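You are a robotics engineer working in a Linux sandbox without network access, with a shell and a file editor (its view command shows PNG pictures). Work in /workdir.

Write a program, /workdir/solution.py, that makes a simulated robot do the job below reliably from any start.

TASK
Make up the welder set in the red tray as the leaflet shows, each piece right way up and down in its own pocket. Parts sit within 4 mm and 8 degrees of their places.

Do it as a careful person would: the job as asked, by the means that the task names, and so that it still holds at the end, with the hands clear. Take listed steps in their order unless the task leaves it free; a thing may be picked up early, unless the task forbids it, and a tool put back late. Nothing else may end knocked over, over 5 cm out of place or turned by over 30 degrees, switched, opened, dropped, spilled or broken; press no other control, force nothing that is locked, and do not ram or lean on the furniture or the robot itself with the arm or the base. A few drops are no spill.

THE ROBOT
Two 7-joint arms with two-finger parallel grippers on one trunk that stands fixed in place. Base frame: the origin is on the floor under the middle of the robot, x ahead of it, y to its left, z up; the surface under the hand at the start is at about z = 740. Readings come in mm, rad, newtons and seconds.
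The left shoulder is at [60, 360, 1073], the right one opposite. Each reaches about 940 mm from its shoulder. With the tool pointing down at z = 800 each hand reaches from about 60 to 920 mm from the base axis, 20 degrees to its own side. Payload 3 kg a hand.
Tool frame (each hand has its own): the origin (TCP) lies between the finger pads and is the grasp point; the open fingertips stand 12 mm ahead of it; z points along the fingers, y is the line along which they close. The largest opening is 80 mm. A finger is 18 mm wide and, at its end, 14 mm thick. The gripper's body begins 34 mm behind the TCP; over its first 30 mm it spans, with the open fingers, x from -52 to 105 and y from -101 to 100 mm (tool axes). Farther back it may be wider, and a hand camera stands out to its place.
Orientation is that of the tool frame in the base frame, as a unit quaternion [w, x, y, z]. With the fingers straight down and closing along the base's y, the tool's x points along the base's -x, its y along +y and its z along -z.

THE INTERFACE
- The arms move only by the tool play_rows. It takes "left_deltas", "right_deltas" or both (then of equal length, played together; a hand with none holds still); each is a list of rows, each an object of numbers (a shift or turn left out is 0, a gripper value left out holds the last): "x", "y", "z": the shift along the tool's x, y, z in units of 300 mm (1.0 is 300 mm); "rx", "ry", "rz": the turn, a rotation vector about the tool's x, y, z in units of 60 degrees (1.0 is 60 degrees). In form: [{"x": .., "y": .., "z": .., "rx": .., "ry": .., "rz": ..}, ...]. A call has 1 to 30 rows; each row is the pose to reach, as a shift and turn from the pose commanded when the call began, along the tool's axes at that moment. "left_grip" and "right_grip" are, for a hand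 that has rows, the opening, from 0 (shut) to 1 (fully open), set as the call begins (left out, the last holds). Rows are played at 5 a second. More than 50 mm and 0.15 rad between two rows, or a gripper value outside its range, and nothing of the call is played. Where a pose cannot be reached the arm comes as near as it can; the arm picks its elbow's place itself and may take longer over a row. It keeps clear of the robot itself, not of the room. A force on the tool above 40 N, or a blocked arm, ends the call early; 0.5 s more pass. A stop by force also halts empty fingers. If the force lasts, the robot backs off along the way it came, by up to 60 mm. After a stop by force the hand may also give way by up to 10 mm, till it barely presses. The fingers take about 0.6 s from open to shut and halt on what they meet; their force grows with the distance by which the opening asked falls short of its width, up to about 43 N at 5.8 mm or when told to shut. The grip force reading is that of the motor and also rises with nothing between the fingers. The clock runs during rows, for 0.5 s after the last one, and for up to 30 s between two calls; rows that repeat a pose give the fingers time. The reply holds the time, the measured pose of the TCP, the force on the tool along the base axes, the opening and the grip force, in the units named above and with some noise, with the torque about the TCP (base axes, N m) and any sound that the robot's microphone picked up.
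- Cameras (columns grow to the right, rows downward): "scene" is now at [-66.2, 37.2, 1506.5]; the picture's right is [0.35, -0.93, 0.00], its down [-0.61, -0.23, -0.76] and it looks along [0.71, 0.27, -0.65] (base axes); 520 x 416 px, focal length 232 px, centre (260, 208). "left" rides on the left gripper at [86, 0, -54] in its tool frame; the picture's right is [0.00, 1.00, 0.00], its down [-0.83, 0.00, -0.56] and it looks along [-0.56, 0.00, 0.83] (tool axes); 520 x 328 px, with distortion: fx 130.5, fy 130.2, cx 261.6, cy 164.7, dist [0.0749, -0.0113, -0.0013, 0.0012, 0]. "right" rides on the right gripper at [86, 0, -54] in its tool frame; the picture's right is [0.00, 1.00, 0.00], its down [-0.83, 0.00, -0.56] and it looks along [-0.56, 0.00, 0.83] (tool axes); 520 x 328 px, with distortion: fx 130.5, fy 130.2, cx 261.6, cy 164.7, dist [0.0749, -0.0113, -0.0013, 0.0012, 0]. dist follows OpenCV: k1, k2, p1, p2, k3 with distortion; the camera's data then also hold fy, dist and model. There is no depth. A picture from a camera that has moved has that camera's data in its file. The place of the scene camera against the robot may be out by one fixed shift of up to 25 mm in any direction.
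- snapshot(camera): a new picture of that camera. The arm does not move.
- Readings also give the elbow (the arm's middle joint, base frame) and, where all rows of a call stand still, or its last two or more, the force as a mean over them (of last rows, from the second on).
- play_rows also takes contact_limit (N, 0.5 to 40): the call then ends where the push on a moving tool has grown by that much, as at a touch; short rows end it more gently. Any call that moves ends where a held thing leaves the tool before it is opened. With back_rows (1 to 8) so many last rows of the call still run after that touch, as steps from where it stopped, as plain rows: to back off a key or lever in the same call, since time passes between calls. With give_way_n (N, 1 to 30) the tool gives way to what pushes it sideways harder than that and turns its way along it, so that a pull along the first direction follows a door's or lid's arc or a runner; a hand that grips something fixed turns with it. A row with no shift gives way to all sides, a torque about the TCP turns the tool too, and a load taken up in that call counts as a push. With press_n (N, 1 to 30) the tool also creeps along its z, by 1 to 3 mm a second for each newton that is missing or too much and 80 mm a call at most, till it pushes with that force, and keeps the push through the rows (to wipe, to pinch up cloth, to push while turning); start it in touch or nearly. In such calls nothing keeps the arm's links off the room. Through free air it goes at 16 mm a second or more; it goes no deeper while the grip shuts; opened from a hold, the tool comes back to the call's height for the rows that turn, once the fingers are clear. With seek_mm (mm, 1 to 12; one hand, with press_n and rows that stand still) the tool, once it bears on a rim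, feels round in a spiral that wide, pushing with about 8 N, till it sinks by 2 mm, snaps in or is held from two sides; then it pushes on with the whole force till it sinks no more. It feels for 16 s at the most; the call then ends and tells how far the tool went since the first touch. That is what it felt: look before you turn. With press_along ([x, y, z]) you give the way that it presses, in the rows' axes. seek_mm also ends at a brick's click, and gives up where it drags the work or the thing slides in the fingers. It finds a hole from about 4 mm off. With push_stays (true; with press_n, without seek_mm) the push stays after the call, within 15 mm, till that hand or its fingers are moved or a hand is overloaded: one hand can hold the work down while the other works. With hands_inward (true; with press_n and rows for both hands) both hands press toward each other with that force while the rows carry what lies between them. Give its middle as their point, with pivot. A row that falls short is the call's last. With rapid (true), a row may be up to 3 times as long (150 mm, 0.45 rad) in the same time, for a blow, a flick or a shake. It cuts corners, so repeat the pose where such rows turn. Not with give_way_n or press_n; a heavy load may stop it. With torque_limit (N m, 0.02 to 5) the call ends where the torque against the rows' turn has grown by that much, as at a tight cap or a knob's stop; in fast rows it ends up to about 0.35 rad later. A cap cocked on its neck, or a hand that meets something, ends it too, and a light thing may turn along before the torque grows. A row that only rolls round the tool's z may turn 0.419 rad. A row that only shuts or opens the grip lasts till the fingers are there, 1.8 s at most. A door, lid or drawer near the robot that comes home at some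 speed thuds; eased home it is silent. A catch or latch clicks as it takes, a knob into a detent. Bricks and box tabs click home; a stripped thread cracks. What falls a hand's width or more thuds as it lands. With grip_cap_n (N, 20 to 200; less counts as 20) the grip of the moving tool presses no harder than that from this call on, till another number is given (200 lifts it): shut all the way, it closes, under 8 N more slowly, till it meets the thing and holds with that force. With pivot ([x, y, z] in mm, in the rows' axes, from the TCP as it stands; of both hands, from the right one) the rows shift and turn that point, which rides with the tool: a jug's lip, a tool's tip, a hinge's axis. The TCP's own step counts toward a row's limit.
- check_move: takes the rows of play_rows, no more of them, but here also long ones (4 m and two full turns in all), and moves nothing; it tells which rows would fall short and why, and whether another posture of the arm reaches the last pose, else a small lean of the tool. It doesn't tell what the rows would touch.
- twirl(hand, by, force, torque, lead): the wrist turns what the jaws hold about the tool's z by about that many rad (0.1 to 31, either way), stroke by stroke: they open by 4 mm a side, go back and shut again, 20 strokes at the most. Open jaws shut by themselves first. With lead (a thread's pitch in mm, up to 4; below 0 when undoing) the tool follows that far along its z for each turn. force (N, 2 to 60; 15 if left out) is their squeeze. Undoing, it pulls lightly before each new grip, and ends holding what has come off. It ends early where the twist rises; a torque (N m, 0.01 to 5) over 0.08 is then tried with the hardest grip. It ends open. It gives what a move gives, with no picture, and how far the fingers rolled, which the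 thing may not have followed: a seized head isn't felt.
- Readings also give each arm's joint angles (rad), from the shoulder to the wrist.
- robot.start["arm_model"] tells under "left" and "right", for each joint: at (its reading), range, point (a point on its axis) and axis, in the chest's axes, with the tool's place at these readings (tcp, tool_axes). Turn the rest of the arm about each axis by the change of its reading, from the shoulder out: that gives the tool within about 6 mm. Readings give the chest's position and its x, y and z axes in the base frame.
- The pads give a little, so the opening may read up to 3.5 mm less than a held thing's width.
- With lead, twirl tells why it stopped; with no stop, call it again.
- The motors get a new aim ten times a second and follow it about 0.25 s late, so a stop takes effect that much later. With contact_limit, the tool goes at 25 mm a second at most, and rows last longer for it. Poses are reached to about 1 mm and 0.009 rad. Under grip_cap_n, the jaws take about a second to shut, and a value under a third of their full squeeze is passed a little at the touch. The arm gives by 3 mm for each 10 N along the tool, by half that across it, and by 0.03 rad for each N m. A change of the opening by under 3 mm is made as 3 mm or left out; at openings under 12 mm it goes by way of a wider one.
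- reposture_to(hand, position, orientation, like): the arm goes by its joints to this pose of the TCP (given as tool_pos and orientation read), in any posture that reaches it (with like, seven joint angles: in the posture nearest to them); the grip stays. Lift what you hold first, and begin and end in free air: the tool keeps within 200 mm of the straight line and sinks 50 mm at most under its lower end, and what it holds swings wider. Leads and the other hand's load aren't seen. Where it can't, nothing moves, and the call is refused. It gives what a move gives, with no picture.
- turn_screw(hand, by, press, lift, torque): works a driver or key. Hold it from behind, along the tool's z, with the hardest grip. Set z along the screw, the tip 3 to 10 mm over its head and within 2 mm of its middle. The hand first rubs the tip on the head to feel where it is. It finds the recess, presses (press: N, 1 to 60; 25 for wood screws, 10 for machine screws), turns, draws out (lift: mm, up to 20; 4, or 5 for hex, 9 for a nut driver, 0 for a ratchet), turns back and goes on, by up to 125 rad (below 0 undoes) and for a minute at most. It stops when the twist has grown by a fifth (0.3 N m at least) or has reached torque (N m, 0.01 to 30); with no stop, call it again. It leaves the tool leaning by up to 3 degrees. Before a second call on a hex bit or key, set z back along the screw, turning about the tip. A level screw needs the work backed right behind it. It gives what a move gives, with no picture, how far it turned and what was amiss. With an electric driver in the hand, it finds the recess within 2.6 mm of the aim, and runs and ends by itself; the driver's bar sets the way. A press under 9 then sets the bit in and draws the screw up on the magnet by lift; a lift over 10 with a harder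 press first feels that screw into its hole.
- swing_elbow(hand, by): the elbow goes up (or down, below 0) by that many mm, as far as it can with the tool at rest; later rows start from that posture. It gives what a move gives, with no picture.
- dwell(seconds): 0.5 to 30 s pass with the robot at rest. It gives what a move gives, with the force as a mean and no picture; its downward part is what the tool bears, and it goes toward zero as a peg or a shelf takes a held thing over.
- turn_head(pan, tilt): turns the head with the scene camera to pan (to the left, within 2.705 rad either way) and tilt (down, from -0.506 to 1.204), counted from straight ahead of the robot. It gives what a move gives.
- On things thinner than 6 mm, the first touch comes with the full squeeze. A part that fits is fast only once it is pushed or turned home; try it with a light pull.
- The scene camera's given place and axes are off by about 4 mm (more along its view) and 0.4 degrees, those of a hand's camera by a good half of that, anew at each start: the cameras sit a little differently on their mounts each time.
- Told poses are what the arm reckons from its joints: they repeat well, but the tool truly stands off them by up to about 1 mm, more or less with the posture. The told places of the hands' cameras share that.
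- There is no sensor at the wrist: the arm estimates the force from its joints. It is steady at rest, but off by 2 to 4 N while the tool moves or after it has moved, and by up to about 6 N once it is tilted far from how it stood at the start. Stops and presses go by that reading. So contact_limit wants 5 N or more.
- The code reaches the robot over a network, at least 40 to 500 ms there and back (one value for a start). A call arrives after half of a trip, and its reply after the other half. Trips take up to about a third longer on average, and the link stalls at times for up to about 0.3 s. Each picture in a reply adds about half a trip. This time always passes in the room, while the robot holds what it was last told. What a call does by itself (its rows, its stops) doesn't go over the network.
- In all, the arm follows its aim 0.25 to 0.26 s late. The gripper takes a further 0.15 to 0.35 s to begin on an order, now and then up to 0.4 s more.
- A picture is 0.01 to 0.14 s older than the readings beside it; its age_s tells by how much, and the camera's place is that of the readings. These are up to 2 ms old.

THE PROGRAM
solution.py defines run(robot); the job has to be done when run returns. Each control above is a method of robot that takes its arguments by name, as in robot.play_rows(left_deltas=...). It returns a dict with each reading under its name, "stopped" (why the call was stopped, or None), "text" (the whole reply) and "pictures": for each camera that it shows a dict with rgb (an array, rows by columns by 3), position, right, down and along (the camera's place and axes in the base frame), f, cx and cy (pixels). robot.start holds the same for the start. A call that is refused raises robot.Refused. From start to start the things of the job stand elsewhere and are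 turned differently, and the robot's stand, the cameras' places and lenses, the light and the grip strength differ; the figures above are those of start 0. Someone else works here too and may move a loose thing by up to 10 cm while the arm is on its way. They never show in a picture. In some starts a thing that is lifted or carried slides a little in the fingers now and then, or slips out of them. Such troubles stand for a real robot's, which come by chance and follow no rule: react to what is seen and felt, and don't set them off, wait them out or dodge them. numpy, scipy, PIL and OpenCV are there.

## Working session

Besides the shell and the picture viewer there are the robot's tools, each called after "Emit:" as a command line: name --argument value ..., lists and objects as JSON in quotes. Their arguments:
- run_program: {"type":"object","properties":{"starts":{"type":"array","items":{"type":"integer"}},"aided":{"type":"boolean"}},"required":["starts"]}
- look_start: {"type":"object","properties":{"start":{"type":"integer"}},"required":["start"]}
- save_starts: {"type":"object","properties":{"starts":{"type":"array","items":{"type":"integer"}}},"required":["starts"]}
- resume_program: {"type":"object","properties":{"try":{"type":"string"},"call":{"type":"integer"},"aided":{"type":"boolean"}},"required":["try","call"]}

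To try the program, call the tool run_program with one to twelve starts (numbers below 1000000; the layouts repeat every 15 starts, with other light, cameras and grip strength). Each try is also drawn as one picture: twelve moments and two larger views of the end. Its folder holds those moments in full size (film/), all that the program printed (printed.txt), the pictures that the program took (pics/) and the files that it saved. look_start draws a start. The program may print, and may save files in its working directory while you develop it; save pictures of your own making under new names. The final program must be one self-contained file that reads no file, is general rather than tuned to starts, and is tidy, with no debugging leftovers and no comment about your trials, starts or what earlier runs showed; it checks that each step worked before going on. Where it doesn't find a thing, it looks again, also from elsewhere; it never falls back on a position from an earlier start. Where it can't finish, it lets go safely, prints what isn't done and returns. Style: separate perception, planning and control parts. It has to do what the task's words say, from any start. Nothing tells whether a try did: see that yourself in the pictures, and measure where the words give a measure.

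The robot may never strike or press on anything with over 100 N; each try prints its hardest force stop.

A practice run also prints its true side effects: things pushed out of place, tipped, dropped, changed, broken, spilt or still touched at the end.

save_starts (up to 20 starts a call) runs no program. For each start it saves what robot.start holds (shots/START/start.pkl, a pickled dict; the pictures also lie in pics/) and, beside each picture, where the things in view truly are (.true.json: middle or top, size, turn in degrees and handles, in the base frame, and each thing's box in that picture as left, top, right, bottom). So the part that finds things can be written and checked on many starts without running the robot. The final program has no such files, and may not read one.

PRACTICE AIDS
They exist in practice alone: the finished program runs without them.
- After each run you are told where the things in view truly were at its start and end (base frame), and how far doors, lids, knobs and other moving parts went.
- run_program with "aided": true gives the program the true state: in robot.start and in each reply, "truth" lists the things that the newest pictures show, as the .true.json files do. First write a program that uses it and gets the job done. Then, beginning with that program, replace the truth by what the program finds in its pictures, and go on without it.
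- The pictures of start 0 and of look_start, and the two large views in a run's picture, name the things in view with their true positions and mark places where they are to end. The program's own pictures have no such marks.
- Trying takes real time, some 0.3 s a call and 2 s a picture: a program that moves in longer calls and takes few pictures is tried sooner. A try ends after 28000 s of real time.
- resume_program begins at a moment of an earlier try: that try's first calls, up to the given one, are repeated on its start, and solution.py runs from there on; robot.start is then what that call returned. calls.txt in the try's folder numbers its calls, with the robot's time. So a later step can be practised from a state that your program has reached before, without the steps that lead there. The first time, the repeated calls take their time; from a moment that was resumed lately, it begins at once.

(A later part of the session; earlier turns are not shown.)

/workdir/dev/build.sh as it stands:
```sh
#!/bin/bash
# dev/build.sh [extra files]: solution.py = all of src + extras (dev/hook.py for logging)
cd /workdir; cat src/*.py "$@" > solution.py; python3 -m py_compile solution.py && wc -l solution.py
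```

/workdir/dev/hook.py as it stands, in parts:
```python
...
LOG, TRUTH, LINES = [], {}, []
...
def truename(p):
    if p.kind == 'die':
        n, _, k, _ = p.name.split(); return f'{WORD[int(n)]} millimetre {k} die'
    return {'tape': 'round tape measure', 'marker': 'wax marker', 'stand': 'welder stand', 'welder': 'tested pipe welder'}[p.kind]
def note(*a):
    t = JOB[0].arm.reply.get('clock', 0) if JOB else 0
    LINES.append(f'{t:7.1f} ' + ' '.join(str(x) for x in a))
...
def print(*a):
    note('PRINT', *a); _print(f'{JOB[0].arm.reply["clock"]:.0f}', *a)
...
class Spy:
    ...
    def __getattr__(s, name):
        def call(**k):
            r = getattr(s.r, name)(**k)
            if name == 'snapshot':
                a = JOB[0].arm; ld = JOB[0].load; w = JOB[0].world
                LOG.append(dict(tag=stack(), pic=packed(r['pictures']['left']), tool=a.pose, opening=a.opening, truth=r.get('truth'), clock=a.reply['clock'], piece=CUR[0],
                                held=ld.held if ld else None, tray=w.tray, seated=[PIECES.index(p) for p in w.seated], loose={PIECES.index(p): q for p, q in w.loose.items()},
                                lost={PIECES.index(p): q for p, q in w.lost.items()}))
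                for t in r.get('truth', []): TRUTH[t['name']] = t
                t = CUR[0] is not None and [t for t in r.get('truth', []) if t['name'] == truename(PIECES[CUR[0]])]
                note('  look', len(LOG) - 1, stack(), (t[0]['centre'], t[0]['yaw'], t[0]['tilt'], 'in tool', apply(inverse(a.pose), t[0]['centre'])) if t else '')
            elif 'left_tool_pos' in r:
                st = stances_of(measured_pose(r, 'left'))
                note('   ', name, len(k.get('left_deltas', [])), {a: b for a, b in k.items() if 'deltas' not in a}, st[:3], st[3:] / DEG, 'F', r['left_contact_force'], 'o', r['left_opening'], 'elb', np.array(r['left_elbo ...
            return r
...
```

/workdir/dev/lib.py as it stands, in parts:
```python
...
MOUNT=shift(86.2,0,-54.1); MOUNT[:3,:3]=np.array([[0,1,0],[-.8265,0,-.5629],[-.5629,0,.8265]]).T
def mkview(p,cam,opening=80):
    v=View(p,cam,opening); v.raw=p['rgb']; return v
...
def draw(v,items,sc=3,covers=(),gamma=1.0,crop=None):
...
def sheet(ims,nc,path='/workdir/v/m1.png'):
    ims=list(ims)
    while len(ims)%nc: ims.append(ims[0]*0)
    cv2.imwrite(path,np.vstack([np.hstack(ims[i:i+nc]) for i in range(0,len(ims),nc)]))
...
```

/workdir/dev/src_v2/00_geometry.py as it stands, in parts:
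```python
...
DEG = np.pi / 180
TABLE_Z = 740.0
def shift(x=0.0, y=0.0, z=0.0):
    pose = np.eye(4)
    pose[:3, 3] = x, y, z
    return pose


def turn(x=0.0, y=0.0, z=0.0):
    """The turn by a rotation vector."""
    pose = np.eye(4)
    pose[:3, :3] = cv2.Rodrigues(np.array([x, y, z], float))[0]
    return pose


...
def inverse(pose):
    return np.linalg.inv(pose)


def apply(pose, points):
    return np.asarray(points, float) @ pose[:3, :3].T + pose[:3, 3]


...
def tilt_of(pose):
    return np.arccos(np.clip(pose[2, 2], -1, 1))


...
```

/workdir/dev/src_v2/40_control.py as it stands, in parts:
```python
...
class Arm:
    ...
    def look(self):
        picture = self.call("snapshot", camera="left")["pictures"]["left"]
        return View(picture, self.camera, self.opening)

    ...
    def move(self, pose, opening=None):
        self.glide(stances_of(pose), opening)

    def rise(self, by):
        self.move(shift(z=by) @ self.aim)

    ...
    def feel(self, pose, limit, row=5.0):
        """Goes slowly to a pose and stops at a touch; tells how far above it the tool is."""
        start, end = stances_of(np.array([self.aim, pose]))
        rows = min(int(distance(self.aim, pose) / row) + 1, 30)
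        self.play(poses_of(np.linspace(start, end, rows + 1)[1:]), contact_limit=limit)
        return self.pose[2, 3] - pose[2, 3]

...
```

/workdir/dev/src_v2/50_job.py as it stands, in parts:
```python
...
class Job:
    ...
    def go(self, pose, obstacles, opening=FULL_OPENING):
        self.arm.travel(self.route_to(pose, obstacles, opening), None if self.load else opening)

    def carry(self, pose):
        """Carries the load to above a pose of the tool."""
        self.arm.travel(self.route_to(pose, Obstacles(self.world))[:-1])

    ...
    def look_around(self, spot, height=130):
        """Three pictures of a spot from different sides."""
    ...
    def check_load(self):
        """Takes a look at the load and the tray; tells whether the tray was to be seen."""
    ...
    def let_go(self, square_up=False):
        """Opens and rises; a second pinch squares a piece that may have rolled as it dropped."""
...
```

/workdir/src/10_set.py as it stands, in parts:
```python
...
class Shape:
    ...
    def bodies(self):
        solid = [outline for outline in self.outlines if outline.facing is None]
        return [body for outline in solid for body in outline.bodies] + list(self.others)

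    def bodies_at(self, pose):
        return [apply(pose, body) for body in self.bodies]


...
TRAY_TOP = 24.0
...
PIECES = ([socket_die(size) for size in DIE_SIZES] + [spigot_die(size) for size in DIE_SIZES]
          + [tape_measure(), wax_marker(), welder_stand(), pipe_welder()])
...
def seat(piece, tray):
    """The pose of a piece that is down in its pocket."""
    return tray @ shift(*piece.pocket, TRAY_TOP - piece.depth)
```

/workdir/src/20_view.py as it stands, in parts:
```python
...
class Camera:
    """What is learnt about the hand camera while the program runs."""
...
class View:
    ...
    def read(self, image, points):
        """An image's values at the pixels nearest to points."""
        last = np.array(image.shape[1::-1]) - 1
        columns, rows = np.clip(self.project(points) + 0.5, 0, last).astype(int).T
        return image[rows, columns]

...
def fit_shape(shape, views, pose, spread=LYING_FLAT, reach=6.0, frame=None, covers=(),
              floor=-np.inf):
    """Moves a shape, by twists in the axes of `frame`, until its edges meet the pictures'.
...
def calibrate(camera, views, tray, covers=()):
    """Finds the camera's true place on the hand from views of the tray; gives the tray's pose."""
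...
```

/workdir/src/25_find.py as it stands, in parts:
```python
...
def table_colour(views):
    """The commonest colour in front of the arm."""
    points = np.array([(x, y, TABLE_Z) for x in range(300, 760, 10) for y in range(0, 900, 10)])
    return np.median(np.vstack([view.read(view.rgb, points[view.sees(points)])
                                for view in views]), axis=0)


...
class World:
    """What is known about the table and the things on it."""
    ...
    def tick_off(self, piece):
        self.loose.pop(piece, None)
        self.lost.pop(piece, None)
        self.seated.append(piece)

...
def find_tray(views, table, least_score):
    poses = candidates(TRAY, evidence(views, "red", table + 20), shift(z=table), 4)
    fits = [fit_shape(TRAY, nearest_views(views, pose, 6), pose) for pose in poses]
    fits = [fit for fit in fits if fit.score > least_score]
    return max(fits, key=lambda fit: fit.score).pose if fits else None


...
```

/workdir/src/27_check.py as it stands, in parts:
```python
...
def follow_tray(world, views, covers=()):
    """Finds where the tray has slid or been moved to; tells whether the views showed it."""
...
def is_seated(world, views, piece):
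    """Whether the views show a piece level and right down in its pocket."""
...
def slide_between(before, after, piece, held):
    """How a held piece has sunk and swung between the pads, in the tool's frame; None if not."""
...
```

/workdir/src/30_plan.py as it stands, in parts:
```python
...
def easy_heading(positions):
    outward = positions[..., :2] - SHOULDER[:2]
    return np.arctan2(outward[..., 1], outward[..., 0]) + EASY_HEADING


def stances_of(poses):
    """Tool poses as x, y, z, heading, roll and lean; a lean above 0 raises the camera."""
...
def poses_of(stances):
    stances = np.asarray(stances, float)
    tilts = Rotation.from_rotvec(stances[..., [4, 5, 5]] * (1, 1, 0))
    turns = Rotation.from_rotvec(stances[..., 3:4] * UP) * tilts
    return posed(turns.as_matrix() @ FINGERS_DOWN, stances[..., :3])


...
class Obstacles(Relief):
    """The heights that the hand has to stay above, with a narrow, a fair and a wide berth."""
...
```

```bash
cd /workdir; head -5 runs/017_start47/calls.txt; ls runs/017_start47/pics/*_left.png | tail -16; cat runs/017_start47/pics/277_left.json; python3 - <<'E'
import cv2,numpy as np
ims=[cv2.resize(cv2.imread(f'/workdir/runs/017_start47/pics/{n}_left.png')[::-1,::-1][40:328,110:410],None,fx=1.7,fy=1.7,interpolation=cv2.INTER_CUBIC) for n in (255,260,262,269,277,299,301,304,280)]
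ims=[(255*(i/255.)**.7).astype(np.uint8) for i in ims]
cv2.imwrite('/workdir/v/m1.png',np.vstack([np.hstack(ims[i:i+3]) for i in (0,3,6)]))
E
```

```text
1 5.6 s play_rows
2 6.7 s play_rows
3 10.3 s play_rows
4 10.5 s snapshot
5 14.3 s play_rows
runs/017_start47/pics/282_left.png
runs/017_start47/pics/284_left.png
runs/017_start47/pics/288_left.png
runs/017_start47/pics/292_left.png
runs/017_start47/pics/298_left.png
runs/017_start47/pics/300_left.png
runs/017_start47/pics/307_left.png
runs/017_start47/pics/316_left.png
runs/017_start47/pics/319_left.png
runs/017_start47/pics/323_left.png
runs/017_start47/pics/329_left.png
runs/017_start47/pics/331_left.png
runs/017_start47/pics/336_left.png
runs/017_start47/pics/339_left.png
runs/017_start47/pics/342_left.png
runs/017_start47/pics/345_left.pngcat: runs/017_start47/pics/277_left.json: No such file or directory
[ WARN:0@0.019] global loadsave.cpp:275 findDecoder imread_('/workdir/runs/017_start47/pics/260_left.png'): can't open/read file: check file path/integrity
Traceback (most recent call last):
  File "<stdin>", line 2, in <module>
TypeError: 'NoneType' object is not subscriptable
```

View /workdir/v/m1.png

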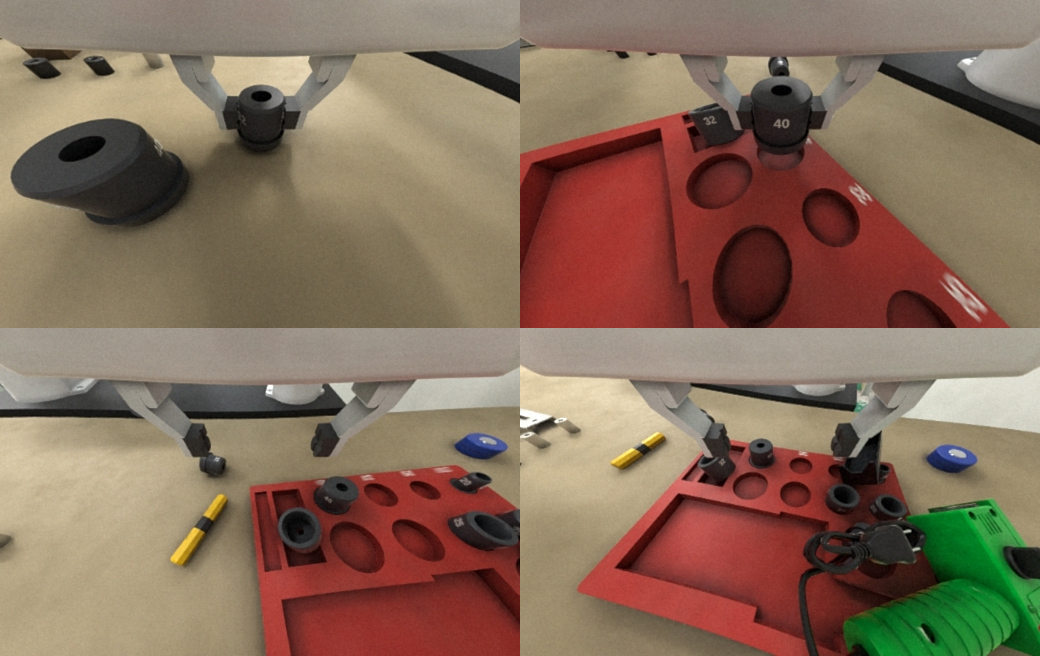

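```bash
cd /workdir; ls runs/017_start47/pics/*_left.png | wc -l; grep -c snapshot runs/017_start47/calls.txt; cat runs/017_start47/pics/345_left.json; python3 - <<'E'
import cv2,numpy as np,glob
F=sorted(glob.glob('/workdir/runs/017_start47/pics/*_left.png'))
print(F[-14:])
ims=[cv2.resize(cv2.imread(F[n])[::-1,::-1][40:288,110:410],None,fx=1.7,fy=1.7,interpolation=cv2.INTER_CUBIC) for n in (-13,-12,-11,-10,-9,-8,-3,-2,-1)]
ims=[(255*(i/255.)**.7).astype(np.uint8) for i in ims]
cv2.imwrite('/workdir/v/m2.png',np.vstack([np.hstack(ims[i:i+3]) for i in (0,3,6)]))
E
```

```text
84
83
{"position": [475.5, 413.0, 923.9], "right": [-0.9925, 0.122, 0.0005], "down": [0.1012, 0.82, 0.5632], "along": [0.0683, 0.559, -0.8263], "f": 130.5, "cx": 261.6, "cy": 164.7, "fy": 130.2, "dist": [0.0749, -0.0113, -0.0013, 0.0012, 0], "model": "radial", "age_s": 0.026}['/workdir/runs/017_start47/pics/288_left.png', '/workdir/runs/017_start47/pics/292_left.png', '/workdir/runs/017_start47/pics/298_left.png', '/workdir/runs/017_start47/pics/300_left.png', '/workdir/runs/017_start47/pics/307_left.png', '/workdir/runs/017_start47/pics/316_left.png', '/workdir/runs/017_start47/pics/319_left.png', '/workdir/runs/017_start47/pics/323_left.png', '/workdir/runs/017_start47/pics/329_left.png', '/workdir/runs/017_start47/pics/331_left.png', '/workdir/runs/017_start47/pics/336_left.png', '/workdir/runs/017_start47/pics/339_left.png', '/workdir/runs/017_start47/pics/342_left.png', '/workdir/runs/017_start47/pics/345_left.png']
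```

View /workdir/v/m2.png

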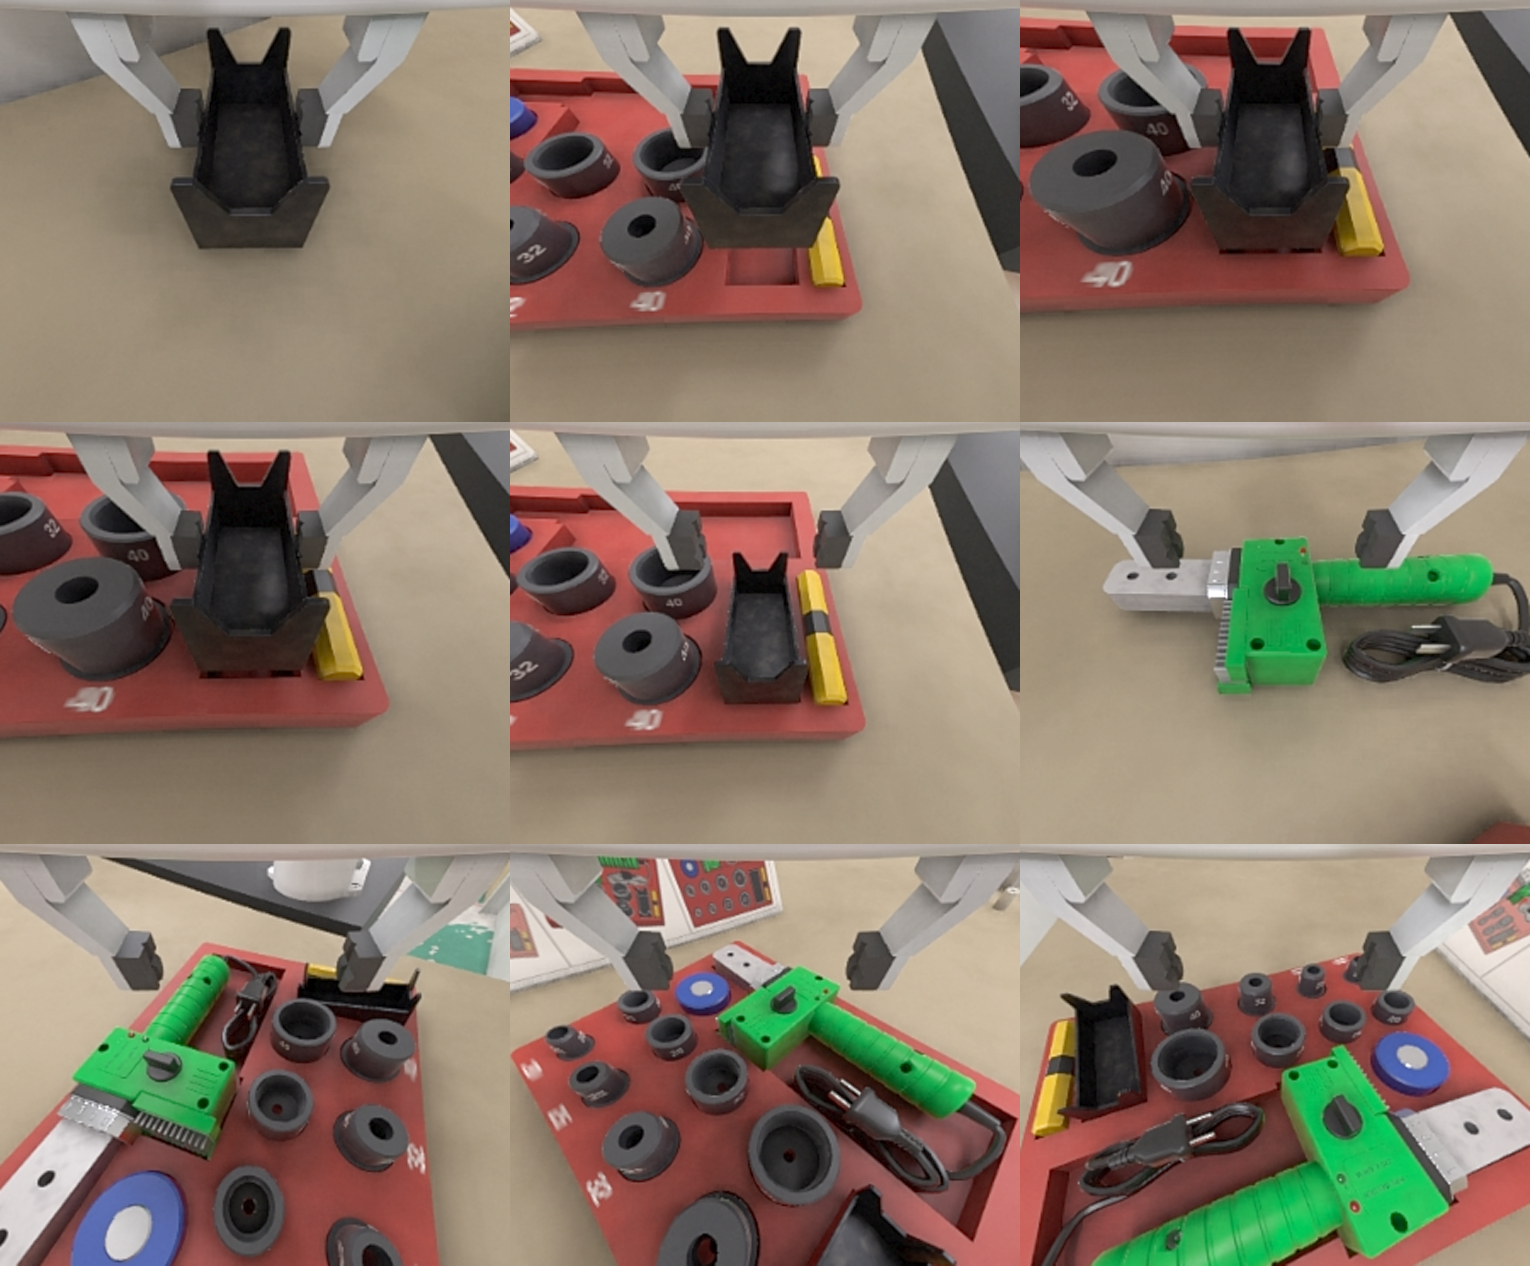

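```bash
cd /workdir; cat > dev/plain.py <<'E'
"""views of a plain (hookless) run, calibrated on its first ten pictures"""
from lib import *
import json
def plain(run):
    cam=Camera(MOUNT); V=[]
    for f in sorted(glob.glob(f'/workdir/runs/{run}/pics/*_left.png'))[1:]:
        p=json.load(open(f[:-3]+'json')); p['rgb']=cv2.imread(f)[...,::-1]; V.append(mkview(p,cam))
    cam.table_colour=table_colour(V[:7]); w=World()
    w.tray=calibrate(cam,V[:7],find_tray(V[:7],TABLE_Z,0.2)); w.tray=calibrate(cam,V[:10],w.tray)
    return V,w
E
cat > dev/e9.py <<'E'
from plain import *
V,w=plain('017_start47'); p=PIECES[10]; w.seated=PIECES[:10]; ims=[]
V[-9].opening=49
for views,seated in (([V[-9]],PIECES[:10]),(V[-3:],PIECES)):
    w.seated=seated; follow_tray(w,views,p.shape.bodies_at(seat(p,w.tray)))
    pose=seat(p,w.tray)
    ways=[pose,shift(z=7)@pose]+[pose@shift(0,0,7)@turn(x=s*.146) for s in (1,-1)]
    for way in ways:
        f=fit_shape(p.shape,views,way,np.array([0.3,0.3,8,0.05,0.05,0.003]),4.0,covers=w.bodies(p),floor=w.table+TRAY_TOP+1)
        e=apply(f.pose,p.corners)-apply(pose,p.corners); print(f'{f.score:.2f}',f.count,e.mean(0),e[:,2].max().round(1),round(tilt_of(f.pose)/DEG,1))
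    print(is_seated(w,views,p))
    for v in views:
        for way in (ways[0],ways[2]): ims.append(draw(v,[(p.shape,way)],4,w.bodies(p),.6,(apply(pose,p.middle),130,110)))
sheet([ims[i] for i in (0,2,6,1,3,7)],3)
E
cd dev; python3 e9.py
```

```text
0.65 103 [ 0.49 -0.4   0.7 ] 1.8 1.2
0.67 104 [ 0.6  -0.83  1.11] 3.0 2.1
0.60 104 [-0.08  1.62 -0.91] 2.3 3.6
0.70 106 [ 1.48 -3.23  3.48] 10.6 7.8
True
0.54 82 [ 0.73 -1.05  1.3 ] 3.8 2.8
0.51 80 [ 0.58 -1.66  8.81] 12.2 3.8
0.16 74 [-0.64  2.85  9.31] 14.8 6.4
0.53 82 [ 0.76 -1.98  8.35] 12.8 5.0
True
```

View /workdir/v/m1.png

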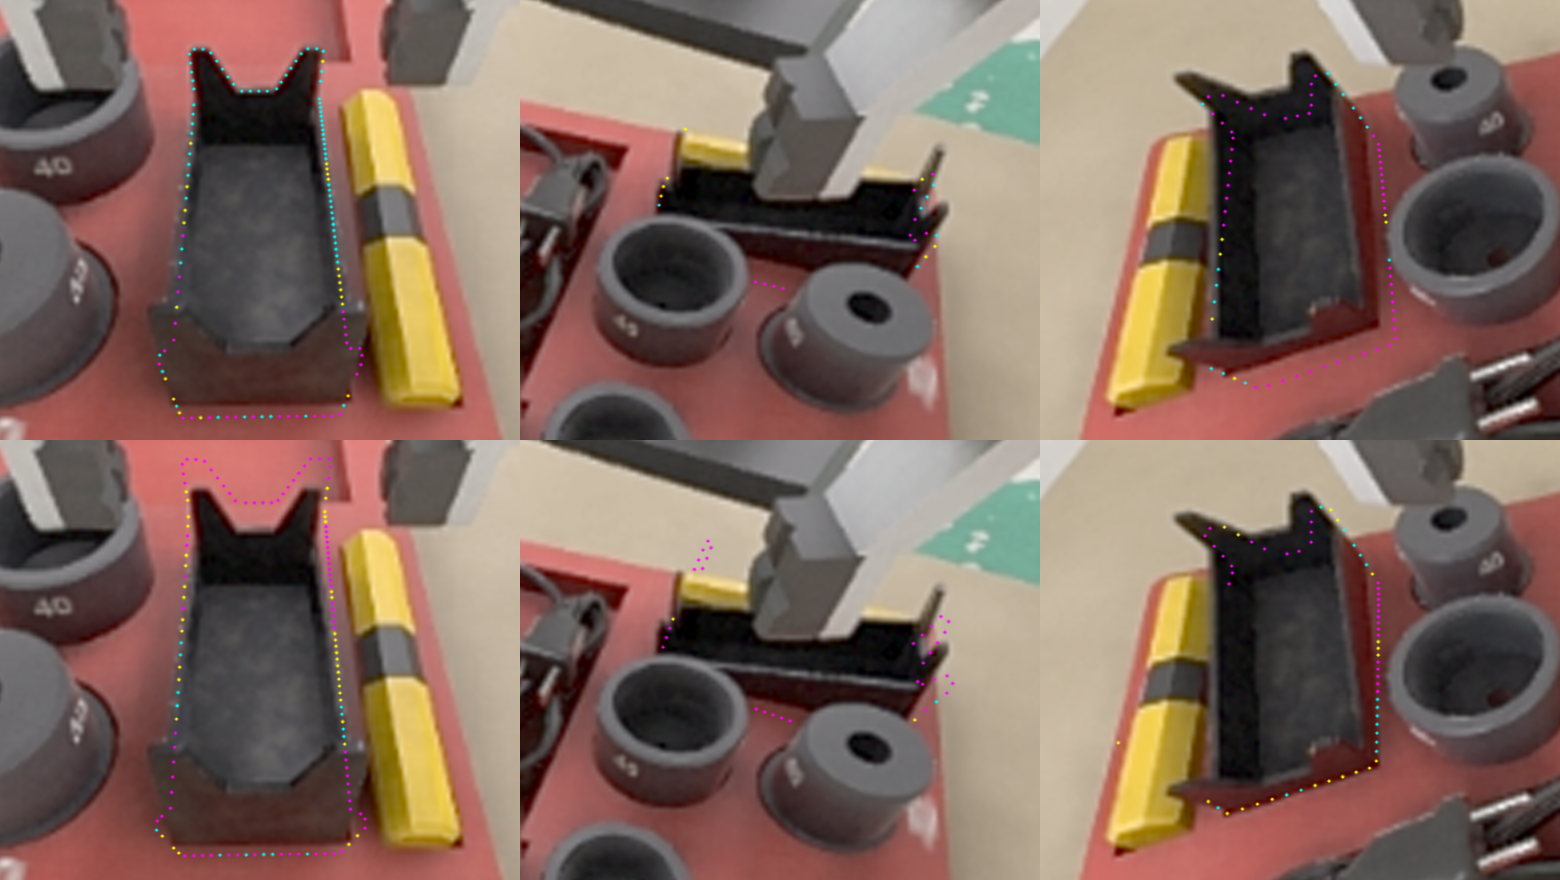

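```bash
cd /workdir; python3 - <<'E'
s=open('dev/hook.py').read()
s=s.replace("'F', r['left_contact_force'], 'o'","'F', r['left_contact_force'], 'M', r['left_moment'], 'o'")
open('dev/hook.py','w').write(s)
E
cat > dev/misplace.py <<'E'


# ---- development only: lets each piece go just off its pocket, and photographs it
ROUNDS, RNG = 1, []
def across(s):
    arm = s.arm; st = stances_of(arm.aim)
    st[3] += 90 * DEG * np.sign(easy_heading(st) - st[3]); st[4:] = 0
    s.go(poses_of(st), Obstacles(s.world)); arm.look()
def probe(s, tool, placing):
    arm, piece = s.arm, s.load.piece
    for dx in (0, 2, -2):
        arm.move(tool(piece.depth + 3) @ shift(dx))
        for _ in range(2):
            arm.feel(tool(placing.drop - 2.5) @ shift(dx), 6, 2.5)
            note('PROBE', piece.name, dx, 'z', round(arm.pose[2, 3] - tool(0)[2, 3], 1), 'drop', round(float(placing.drop), 1), 'M', arm.pose[:3, :3].T @ arm.reply['left_moment'] * 100)
            if arm.pose[2, 3] < tool(placing.drop)[2, 3]: break
        view = arm.look(); slide = slide_between(s.load.view, view, piece, s.load.held)
        arm.rise(tool(piece.depth + 8)[2, 3] - arm.aim[2, 3])
        if slide is not None: break
Job.across, Job.probe = across, probe
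def insert(s, placing):
    if not RNG: RNG.append(np.random.default_rng(int(abs(s.arm.robot.start['left_tool_pos'][0] * 1000 + s.arm.robot.start['right_tool_pos'][1] * 10))))
    rng, arm, world, load, piece = RNG[0], s.arm, s.world, s.load, s.load.piece
    in_tray = inverse(world.tray) @ placing.goal @ inverse(load.held)
    tool = lambda height: shift(z=height) @ world.tray @ in_tray
    s.carry(tool(piece.depth)); s.check_load()
    arm.feel(tool(piece.depth + 8), 8); s.check_load()
    if piece.leeway: s.probe(tool, placing)
    a = rng.uniform(0, 2 * np.pi); off = rng.choice([0, 2, 3, 5], p=[.25, .3, .25, .2]) * np.array([np.cos(a), np.sin(a)])
    if piece.leeway: off = rng.choice([0, 2.2, -2.2, 3.5, -3.5]) * world.tray[:2, 1] + rng.choice([0, 0, 0, 2, -2]) * world.tray[:2, 0]
    arm.move(shift(*off) @ tool(piece.depth + 4))
    arm.feel(shift(*off) @ tool(piece.depth + 1 if off.any() else placing.drop), 6, 2.5)
    s.let_go(); arm.look()
    world.tick_off(piece)
    s.across()
    s.look_around(seat(piece, world.tray)[:3, 3], 110)
    t = TRUTH[truename(piece)]; note('TRUE', piece.name, off, t['centre'], t['tilt'])
Job.insert = insert
def inspect(s):
    for x in (0, -80, 80): s.look_around(apply(s.world.tray, (x, -20, 0)), 130 if x == 0 else 120)
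Job.inspect = inspect
_print = lambda *a: None
E
dev/build.sh dev/hook.py dev/misplace.py
```

```text
2002 solution.py
```

Emit:
run_program --starts '[47,32,34,37,38]' --aided true

```text
start 47: the program ran to its end; ended at 852 s after 430 calls; force stops 0; side effects: none; picture: runs/018_start47/film.png
truly, at the start (base frame, mm): moulded set tray middle [485.0, 498.0, 752.0], turned -167.0 degrees; twenty millimetre socket die middle [471.0, 162.0, 754.0], turned 108.0 degrees; twenty millimetre spigot die middle [520.0, 276.0, 755.0], turned -7.0 degrees; twenty-five millimetre socket die middle [377.0, 85.0, 755.0], turned 15.0 degrees; twenty-five millimetre spigot die middle [672.0, 106.0, 756.0], turned 18.0 degrees; thirty-two millimetre socket die middle [369.0, 177.0, 756.0], turned -74.0 degrees; thirty-two millimetre spigot die middle [596.0, 255.0, 757.0], turned -119.0 degrees; forty millimetre socket die middle [692.0, 188.0, 758.0], turned -30.0 degrees; forty millimetre spigot die middle [562.0, 120.0, 759.0], turned -86.0 degrees; tested pipe welder middle [565.0, 778.0, 768.0], turned -11.0 degrees; welder stand middle [551.0, 963.0, 759.0], turned -42.0 degrees; wax marker middle [675.0, 928.0, 748.0], turned -3.0 degrees; round tape measure middle [303.0, 781.0, 751.0], turned 58.0 degrees; ceramic spacer middle [500.0, 5.0, 752.0], turned -90.0 degrees; ceramic spacer middle [552.0, 5.0, 752.0], turned -90.0 degrees; short spacer middle [605.0, 20.0, 747.0], turned -90.0 degrees
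truly, at the end (base frame, mm): moulded set tray middle [485.0, 498.0, 752.0], turned -167.0 degrees; twenty millimetre socket die middle [611.0, 557.0, 771.0], turned 113.0 degrees; twenty millimetre spigot die middle [599.0, 611.0, 773.0], turned -7.0 degrees; twenty-five millimetre socket die middle [556.0, 542.0, 767.0], turned 21.0 degrees; twenty-five millimetre spigot die middle [542.0, 600.0, 770.0], turned 19.0 degrees; thirty-two millimetre socket die middle [497.0, 529.0, 768.0], turned -80.0 degrees; thirty-two millimetre spigot die middle [484.0, 587.0, 771.0], turned -119.0 degrees; forty millimetre socket die middle [429.0, 512.0, 770.0], turned -23.0 degrees; forty millimetre spigot die middle [414.0, 571.0, 773.0], turned -71.0 degrees; tested pipe welder middle [493.0, 444.0, 785.0], turned -167.0 degrees; welder stand middle [359.0, 537.0, 783.0], turned -167.0 degrees; wax marker middle [325.0, 524.0, 765.0], turned -167.0 degrees; round tape measure middle [596.0, 495.0, 769.0], turned 52.0 degrees; mounting flange middle [515.0, -555.0, 747.0], turned -90.0 degrees; leaflet middle [834.0, 503.0, 873.0], turned -90.0 degrees

start 32: the program ran to its end; ended at 860 s after 453 calls; force stops 0; side effects: none; picture: runs/018_start32/film.png
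truly, at the start (base frame, mm): moulded set tray middle [485.0, 498.0, 752.0], turned -167.0 degrees; twenty millimetre socket die middle [471.0, 162.0, 754.0], turned 108.0 degrees; twenty millimetre spigot die middle [520.0, 276.0, 755.0], turned -7.0 degrees; twenty-five millimetre socket die middle [377.0, 85.0, 755.0], turned 15.0 degrees; twenty-five millimetre spigot die middle [672.0, 106.0, 756.0], turned 18.0 degrees; thirty-two millimetre socket die middle [369.0, 177.0, 756.0], turned -74.0 degrees; thirty-two millimetre spigot die middle [596.0, 255.0, 757.0], turned -119.0 degrees; forty millimetre socket die middle [692.0, 188.0, 758.0], turned -30.0 degrees; forty millimetre spigot die middle [562.0, 120.0, 759.0], turned -86.0 degrees; tested pipe welder middle [564.0, 778.0, 768.0], turned -11.0 degrees; welder stand middle [551.0, 963.0, 759.0], turned -42.0 degrees; wax marker middle [674.0, 928.0, 748.0], turned -3.0 degrees; round tape measure middle [303.0, 781.0, 751.0], turned 58.0 degrees; ceramic spacer middle [500.0, 5.0, 752.0], turned -90.0 degrees; ceramic spacer middle [552.0, 5.0, 752.0], turned -90.0 degrees; large heating plate middle [585.0, -125.0, 805.0], turned -90.0 degrees
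truly, at the end (base frame, mm): moulded set tray middle [485.0, 498.0, 752.0], turned -167.0 degrees; twenty millimetre socket die middle [609.0, 556.0, 766.0], turned 106.0 degrees; twenty millimetre spigot die middle [593.0, 605.0, 772.0], turned -8.0 degrees; twenty-five millimetre socket die middle [556.0, 542.0, 767.0], turned 18.0 degrees; twenty-five millimetre spigot die middle [543.0, 601.0, 770.0], turned 18.0 degrees; thirty-two millimetre socket die middle [496.0, 529.0, 768.0], turned -66.0 degrees; thirty-two millimetre spigot die middle [483.0, 587.0, 771.0], turned -139.0 degrees; forty millimetre socket die middle [428.0, 513.0, 770.0], turned -24.0 degrees; forty millimetre spigot die middle [414.0, 571.0, 773.0], turned -95.0 degrees; tested pipe welder middle [496.0, 443.0, 784.0], turned -167.0 degrees; welder stand middle [360.0, 536.0, 776.0], turned -167.0 degrees; wax marker middle [326.0, 525.0, 766.0], turned 13.0 degrees; round tape measure middle [595.0, 496.0, 765.0], turned 60.0 degrees; mounting flange middle [515.0, -555.0, 747.0], turned -90.0 degrees; leaflet middle [834.0, 503.0, 873.0], turned -90.0 degrees

start 34: the program ran to its end; ended at 863 s after 435 calls; force stops 0; side effects: none; picture: runs/018_start34/film.png
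truly, at the start (base frame, mm): moulded set tray middle [604.0, 359.0, 752.0], turned -100.0 degrees; twenty millimetre socket die middle [806.0, 93.0, 754.0], turned 45.0 degrees; twenty millimetre spigot die middle [402.0, 218.0, 755.0], turned 157.0 degrees; twenty-five millimetre socket die middle [402.0, 61.0, 755.0], turned -16.0 degrees; twenty-five millimetre spigot die middle [744.0, 56.0, 756.0], turned 166.0 degrees; thirty-two millimetre socket die middle [590.0, 92.0, 756.0], turned 147.0 degrees; thirty-two millimetre spigot die middle [585.0, -3.0, 757.0], turned -139.0 degrees; forty millimetre socket die middle [305.0, 344.0, 758.0], turned 45.0 degrees; forty millimetre spigot die middle [496.0, 52.0, 759.0], turned -121.0 degrees; tested pipe welder middle [543.0, 628.0, 768.0], turned 2.0 degrees; welder stand middle [645.0, 780.0, 759.0], turned -69.0 degrees; wax marker middle [680.0, 857.0, 748.0], turned 96.0 degrees; round tape measure middle [487.0, 841.0, 751.0], turned 87.0 degrees; short spacer middle [605.0, -80.0, 747.0], turned -90.0 degrees; cartridge heater middle [675.0, -144.0, 776.0], turned -90.0 degrees; short spacer middle [657.0, -80.0, 747.0], turned -90.0 degrees
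truly, at the end (base frame, mm): moulded set tray middle [603.0, 359.0, 752.0], turned -100.0 degrees; twenty millimetre socket die middle [598.0, 494.0, 771.0], turned 76.0 degrees; twenty millimetre spigot die middle [542.0, 506.0, 769.0], turned 161.0 degrees; twenty-five millimetre socket die middle [590.0, 443.0, 767.0], turned -16.0 degrees; twenty-five millimetre spigot die middle [531.0, 453.0, 770.0], turned 169.0 degrees; thirty-two millimetre socket die middle [580.0, 382.0, 768.0], turned 147.0 degrees; thirty-two millimetre spigot die middle [520.0, 390.0, 777.0], turned -139.0 degrees; forty millimetre socket die middle [568.0, 312.0, 770.0], turned 18.0 degrees; forty millimetre spigot die middle [509.0, 321.0, 778.0], turned -119.0 degrees; tested pipe welder middle [664.0, 348.0, 789.0], turned -100.0 degrees; welder stand middle [523.0, 259.0, 776.0], turned -100.0 degrees; wax marker middle [517.0, 222.0, 765.0], turned 79.0 degrees; round tape measure middle [649.0, 461.0, 770.0], turned 82.0 degrees; leaflet middle [870.0, 385.0, 873.0], turned -90.0 degrees; short spacer middle [605.0, -80.0, 747.0], turned -90.0 degrees; short spacer middle [657.0, -80.0, 747.0], turned -90.0 degrees

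start 37: the program ran to its end; ended at 775 s after 406 calls; force stops 0; side effects: none; picture: runs/018_start37/film.png
truly, at the start (base frame, mm): moulded set tray middle [540.0, 411.0, 752.0], turned -170.0 degrees; twenty millimetre socket die middle [555.0, 134.0, 754.0], turned 141.0 degrees; twenty millimetre spigot die middle [613.0, 36.0, 755.0], turned -142.0 degrees; twenty-five millimetre socket die middle [625.0, 151.0, 755.0], turned -14.0 degrees; twenty-five millimetre spigot die middle [347.0, 152.0, 756.0], turned -111.0 degrees; thirty-two millimetre socket die middle [715.0, -11.0, 756.0], turned 125.0 degrees; thirty-two millimetre spigot die middle [519.0, -46.0, 757.0], turned 21.0 degrees; forty millimetre socket die middle [865.0, 62.0, 758.0], turned 4.0 degrees; forty millimetre spigot die middle [552.0, 215.0, 759.0], turned -165.0 degrees; tested pipe welder middle [711.0, 773.0, 768.0], turned -101.0 degrees; welder stand middle [293.0, 671.0, 759.0], turned -21.0 degrees; wax marker middle [425.0, 738.0, 748.0], turned -120.0 degrees; round tape measure middle [291.0, 510.0, 751.0], turned -165.0 degrees; ceramic spacer middle [500.0, -95.0, 752.0], turned -90.0 degrees; ceramic spacer middle [552.0, -95.0, 752.0], turned -90.0 degrees; short spacer middle [605.0, -80.0, 747.0], turned -90.0 degrees
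truly, at the end (base frame, mm): moulded set tray middle [540.0, 411.0, 752.0], turned -170.0 degrees; twenty millimetre socket die middle [666.0, 459.0, 771.0], turned 144.0 degrees; twenty millimetre spigot die middle [656.0, 521.0, 769.0], turned -139.0 degrees; twenty-five millimetre socket die middle [614.0, 452.0, 767.0], turned -24.0 degrees; twenty-five millimetre spigot die middle [603.0, 510.0, 770.0], turned -107.0 degrees; thirty-two millimetre socket die middle [553.0, 441.0, 768.0], turned 130.0 degrees; thirty-two millimetre spigot die middle [542.0, 500.0, 771.0], turned 19.0 degrees; forty millimetre socket die middle [485.0, 428.0, 770.0], turned -52.0 degrees; forty millimetre spigot die middle [473.0, 488.0, 773.0], turned -168.0 degrees; tested pipe welder middle [551.0, 350.0, 786.0], turned -170.0 degrees; welder stand middle [418.0, 449.0, 783.0], turned 11.0 degrees; wax marker middle [381.0, 449.0, 769.0], turned -169.0 degrees; round tape measure middle [651.0, 403.0, 770.0], turned 127.0 degrees; leaflet middle [861.0, 350.0, 873.0], turned -92.0 degrees; mounting flange middle [515.0, -655.0, 747.0], turned -90.0 degrees; heat shield middle [510.0, -225.0, 747.0], turned -90.0 degrees

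start 38: the program ran to its end; ended at 1104 s after 484 calls; force stops 0; side effects: none; picture: runs/018_start38/film.png
truly, at the start (base frame, mm): moulded set tray middle [654.0, 424.0, 752.0], turned -87.0 degrees; twenty millimetre socket die middle [719.0, 112.0, 754.0], turned -171.0 degrees; twenty millimetre spigot die middle [705.0, 15.0, 755.0], turned 116.0 degrees; twenty-five millimetre socket die middle [574.0, 88.0, 755.0], turned 118.0 degrees; twenty-five millimetre spigot die middle [853.0, 113.0, 756.0], turned 129.0 degrees; thirty-two millimetre socket die middle [565.0, 177.0, 756.0], turned -101.0 degrees; thirty-two millimetre spigot die middle [646.0, 148.0, 757.0], turned -20.0 degrees; forty millimetre socket die middle [372.0, 294.0, 758.0], turned 110.0 degrees; forty millimetre spigot die middle [784.0, 158.0, 759.0], turned 27.0 degrees; tested pipe welder middle [647.0, 668.0, 768.0], turned 2.0 degrees; welder stand middle [629.0, 867.0, 759.0], turned 91.0 degrees; wax marker middle [866.0, 724.0, 748.0], turned -87.0 degrees; round tape measure middle [348.0, 603.0, 751.0], turned 48.0 degrees; ceramic spacer middle [550.0, -45.0, 752.0], turned -90.0 degrees; ceramic spacer middle [602.0, -45.0, 752.0], turned -90.0 degrees; short spacer middle [655.0, -30.0, 747.0], turned -90.0 degrees
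truly, at the end (base frame, mm): moulded set tray middle [654.0, 424.0, 752.0], turned -87.0 degrees; twenty millimetre socket die middle [616.0, 555.0, 772.0], turned -175.0 degrees; twenty millimetre spigot die middle [559.0, 553.0, 769.0], turned 116.0 degrees; twenty-five millimetre socket die middle [622.0, 502.0, 767.0], turned 109.0 degrees; twenty-five millimetre spigot die middle [562.0, 500.0, 770.0], turned 169.0 degrees; thirty-two millimetre socket die middle [625.0, 440.0, 768.0], turned -105.0 degrees; thirty-two millimetre spigot die middle [565.0, 437.0, 771.0], turned -25.0 degrees; forty millimetre socket die middle [630.0, 372.0, 777.0], turned 108.0 degrees; forty millimetre spigot die middle [785.0, 159.0, 759.0], turned 24.0 degrees; tested pipe welder middle [716.0, 428.0, 788.0], turned -87.0 degrees; welder stand middle [598.0, 309.0, 776.0], turned 93.0 degrees; wax marker middle [868.0, 723.0, 748.0], turned -99.0 degrees; round tape measure middle [675.0, 535.0, 765.0], turned -6.0 degrees; leaflet middle [924.0, 420.0, 873.0], turned -90.0 degrees; short spacer middle [655.0, -30.0, 747.0], turned -90.0 degrees; short spacer middle [707.0, -30.0, 747.0], turned -90.0 degrees
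```

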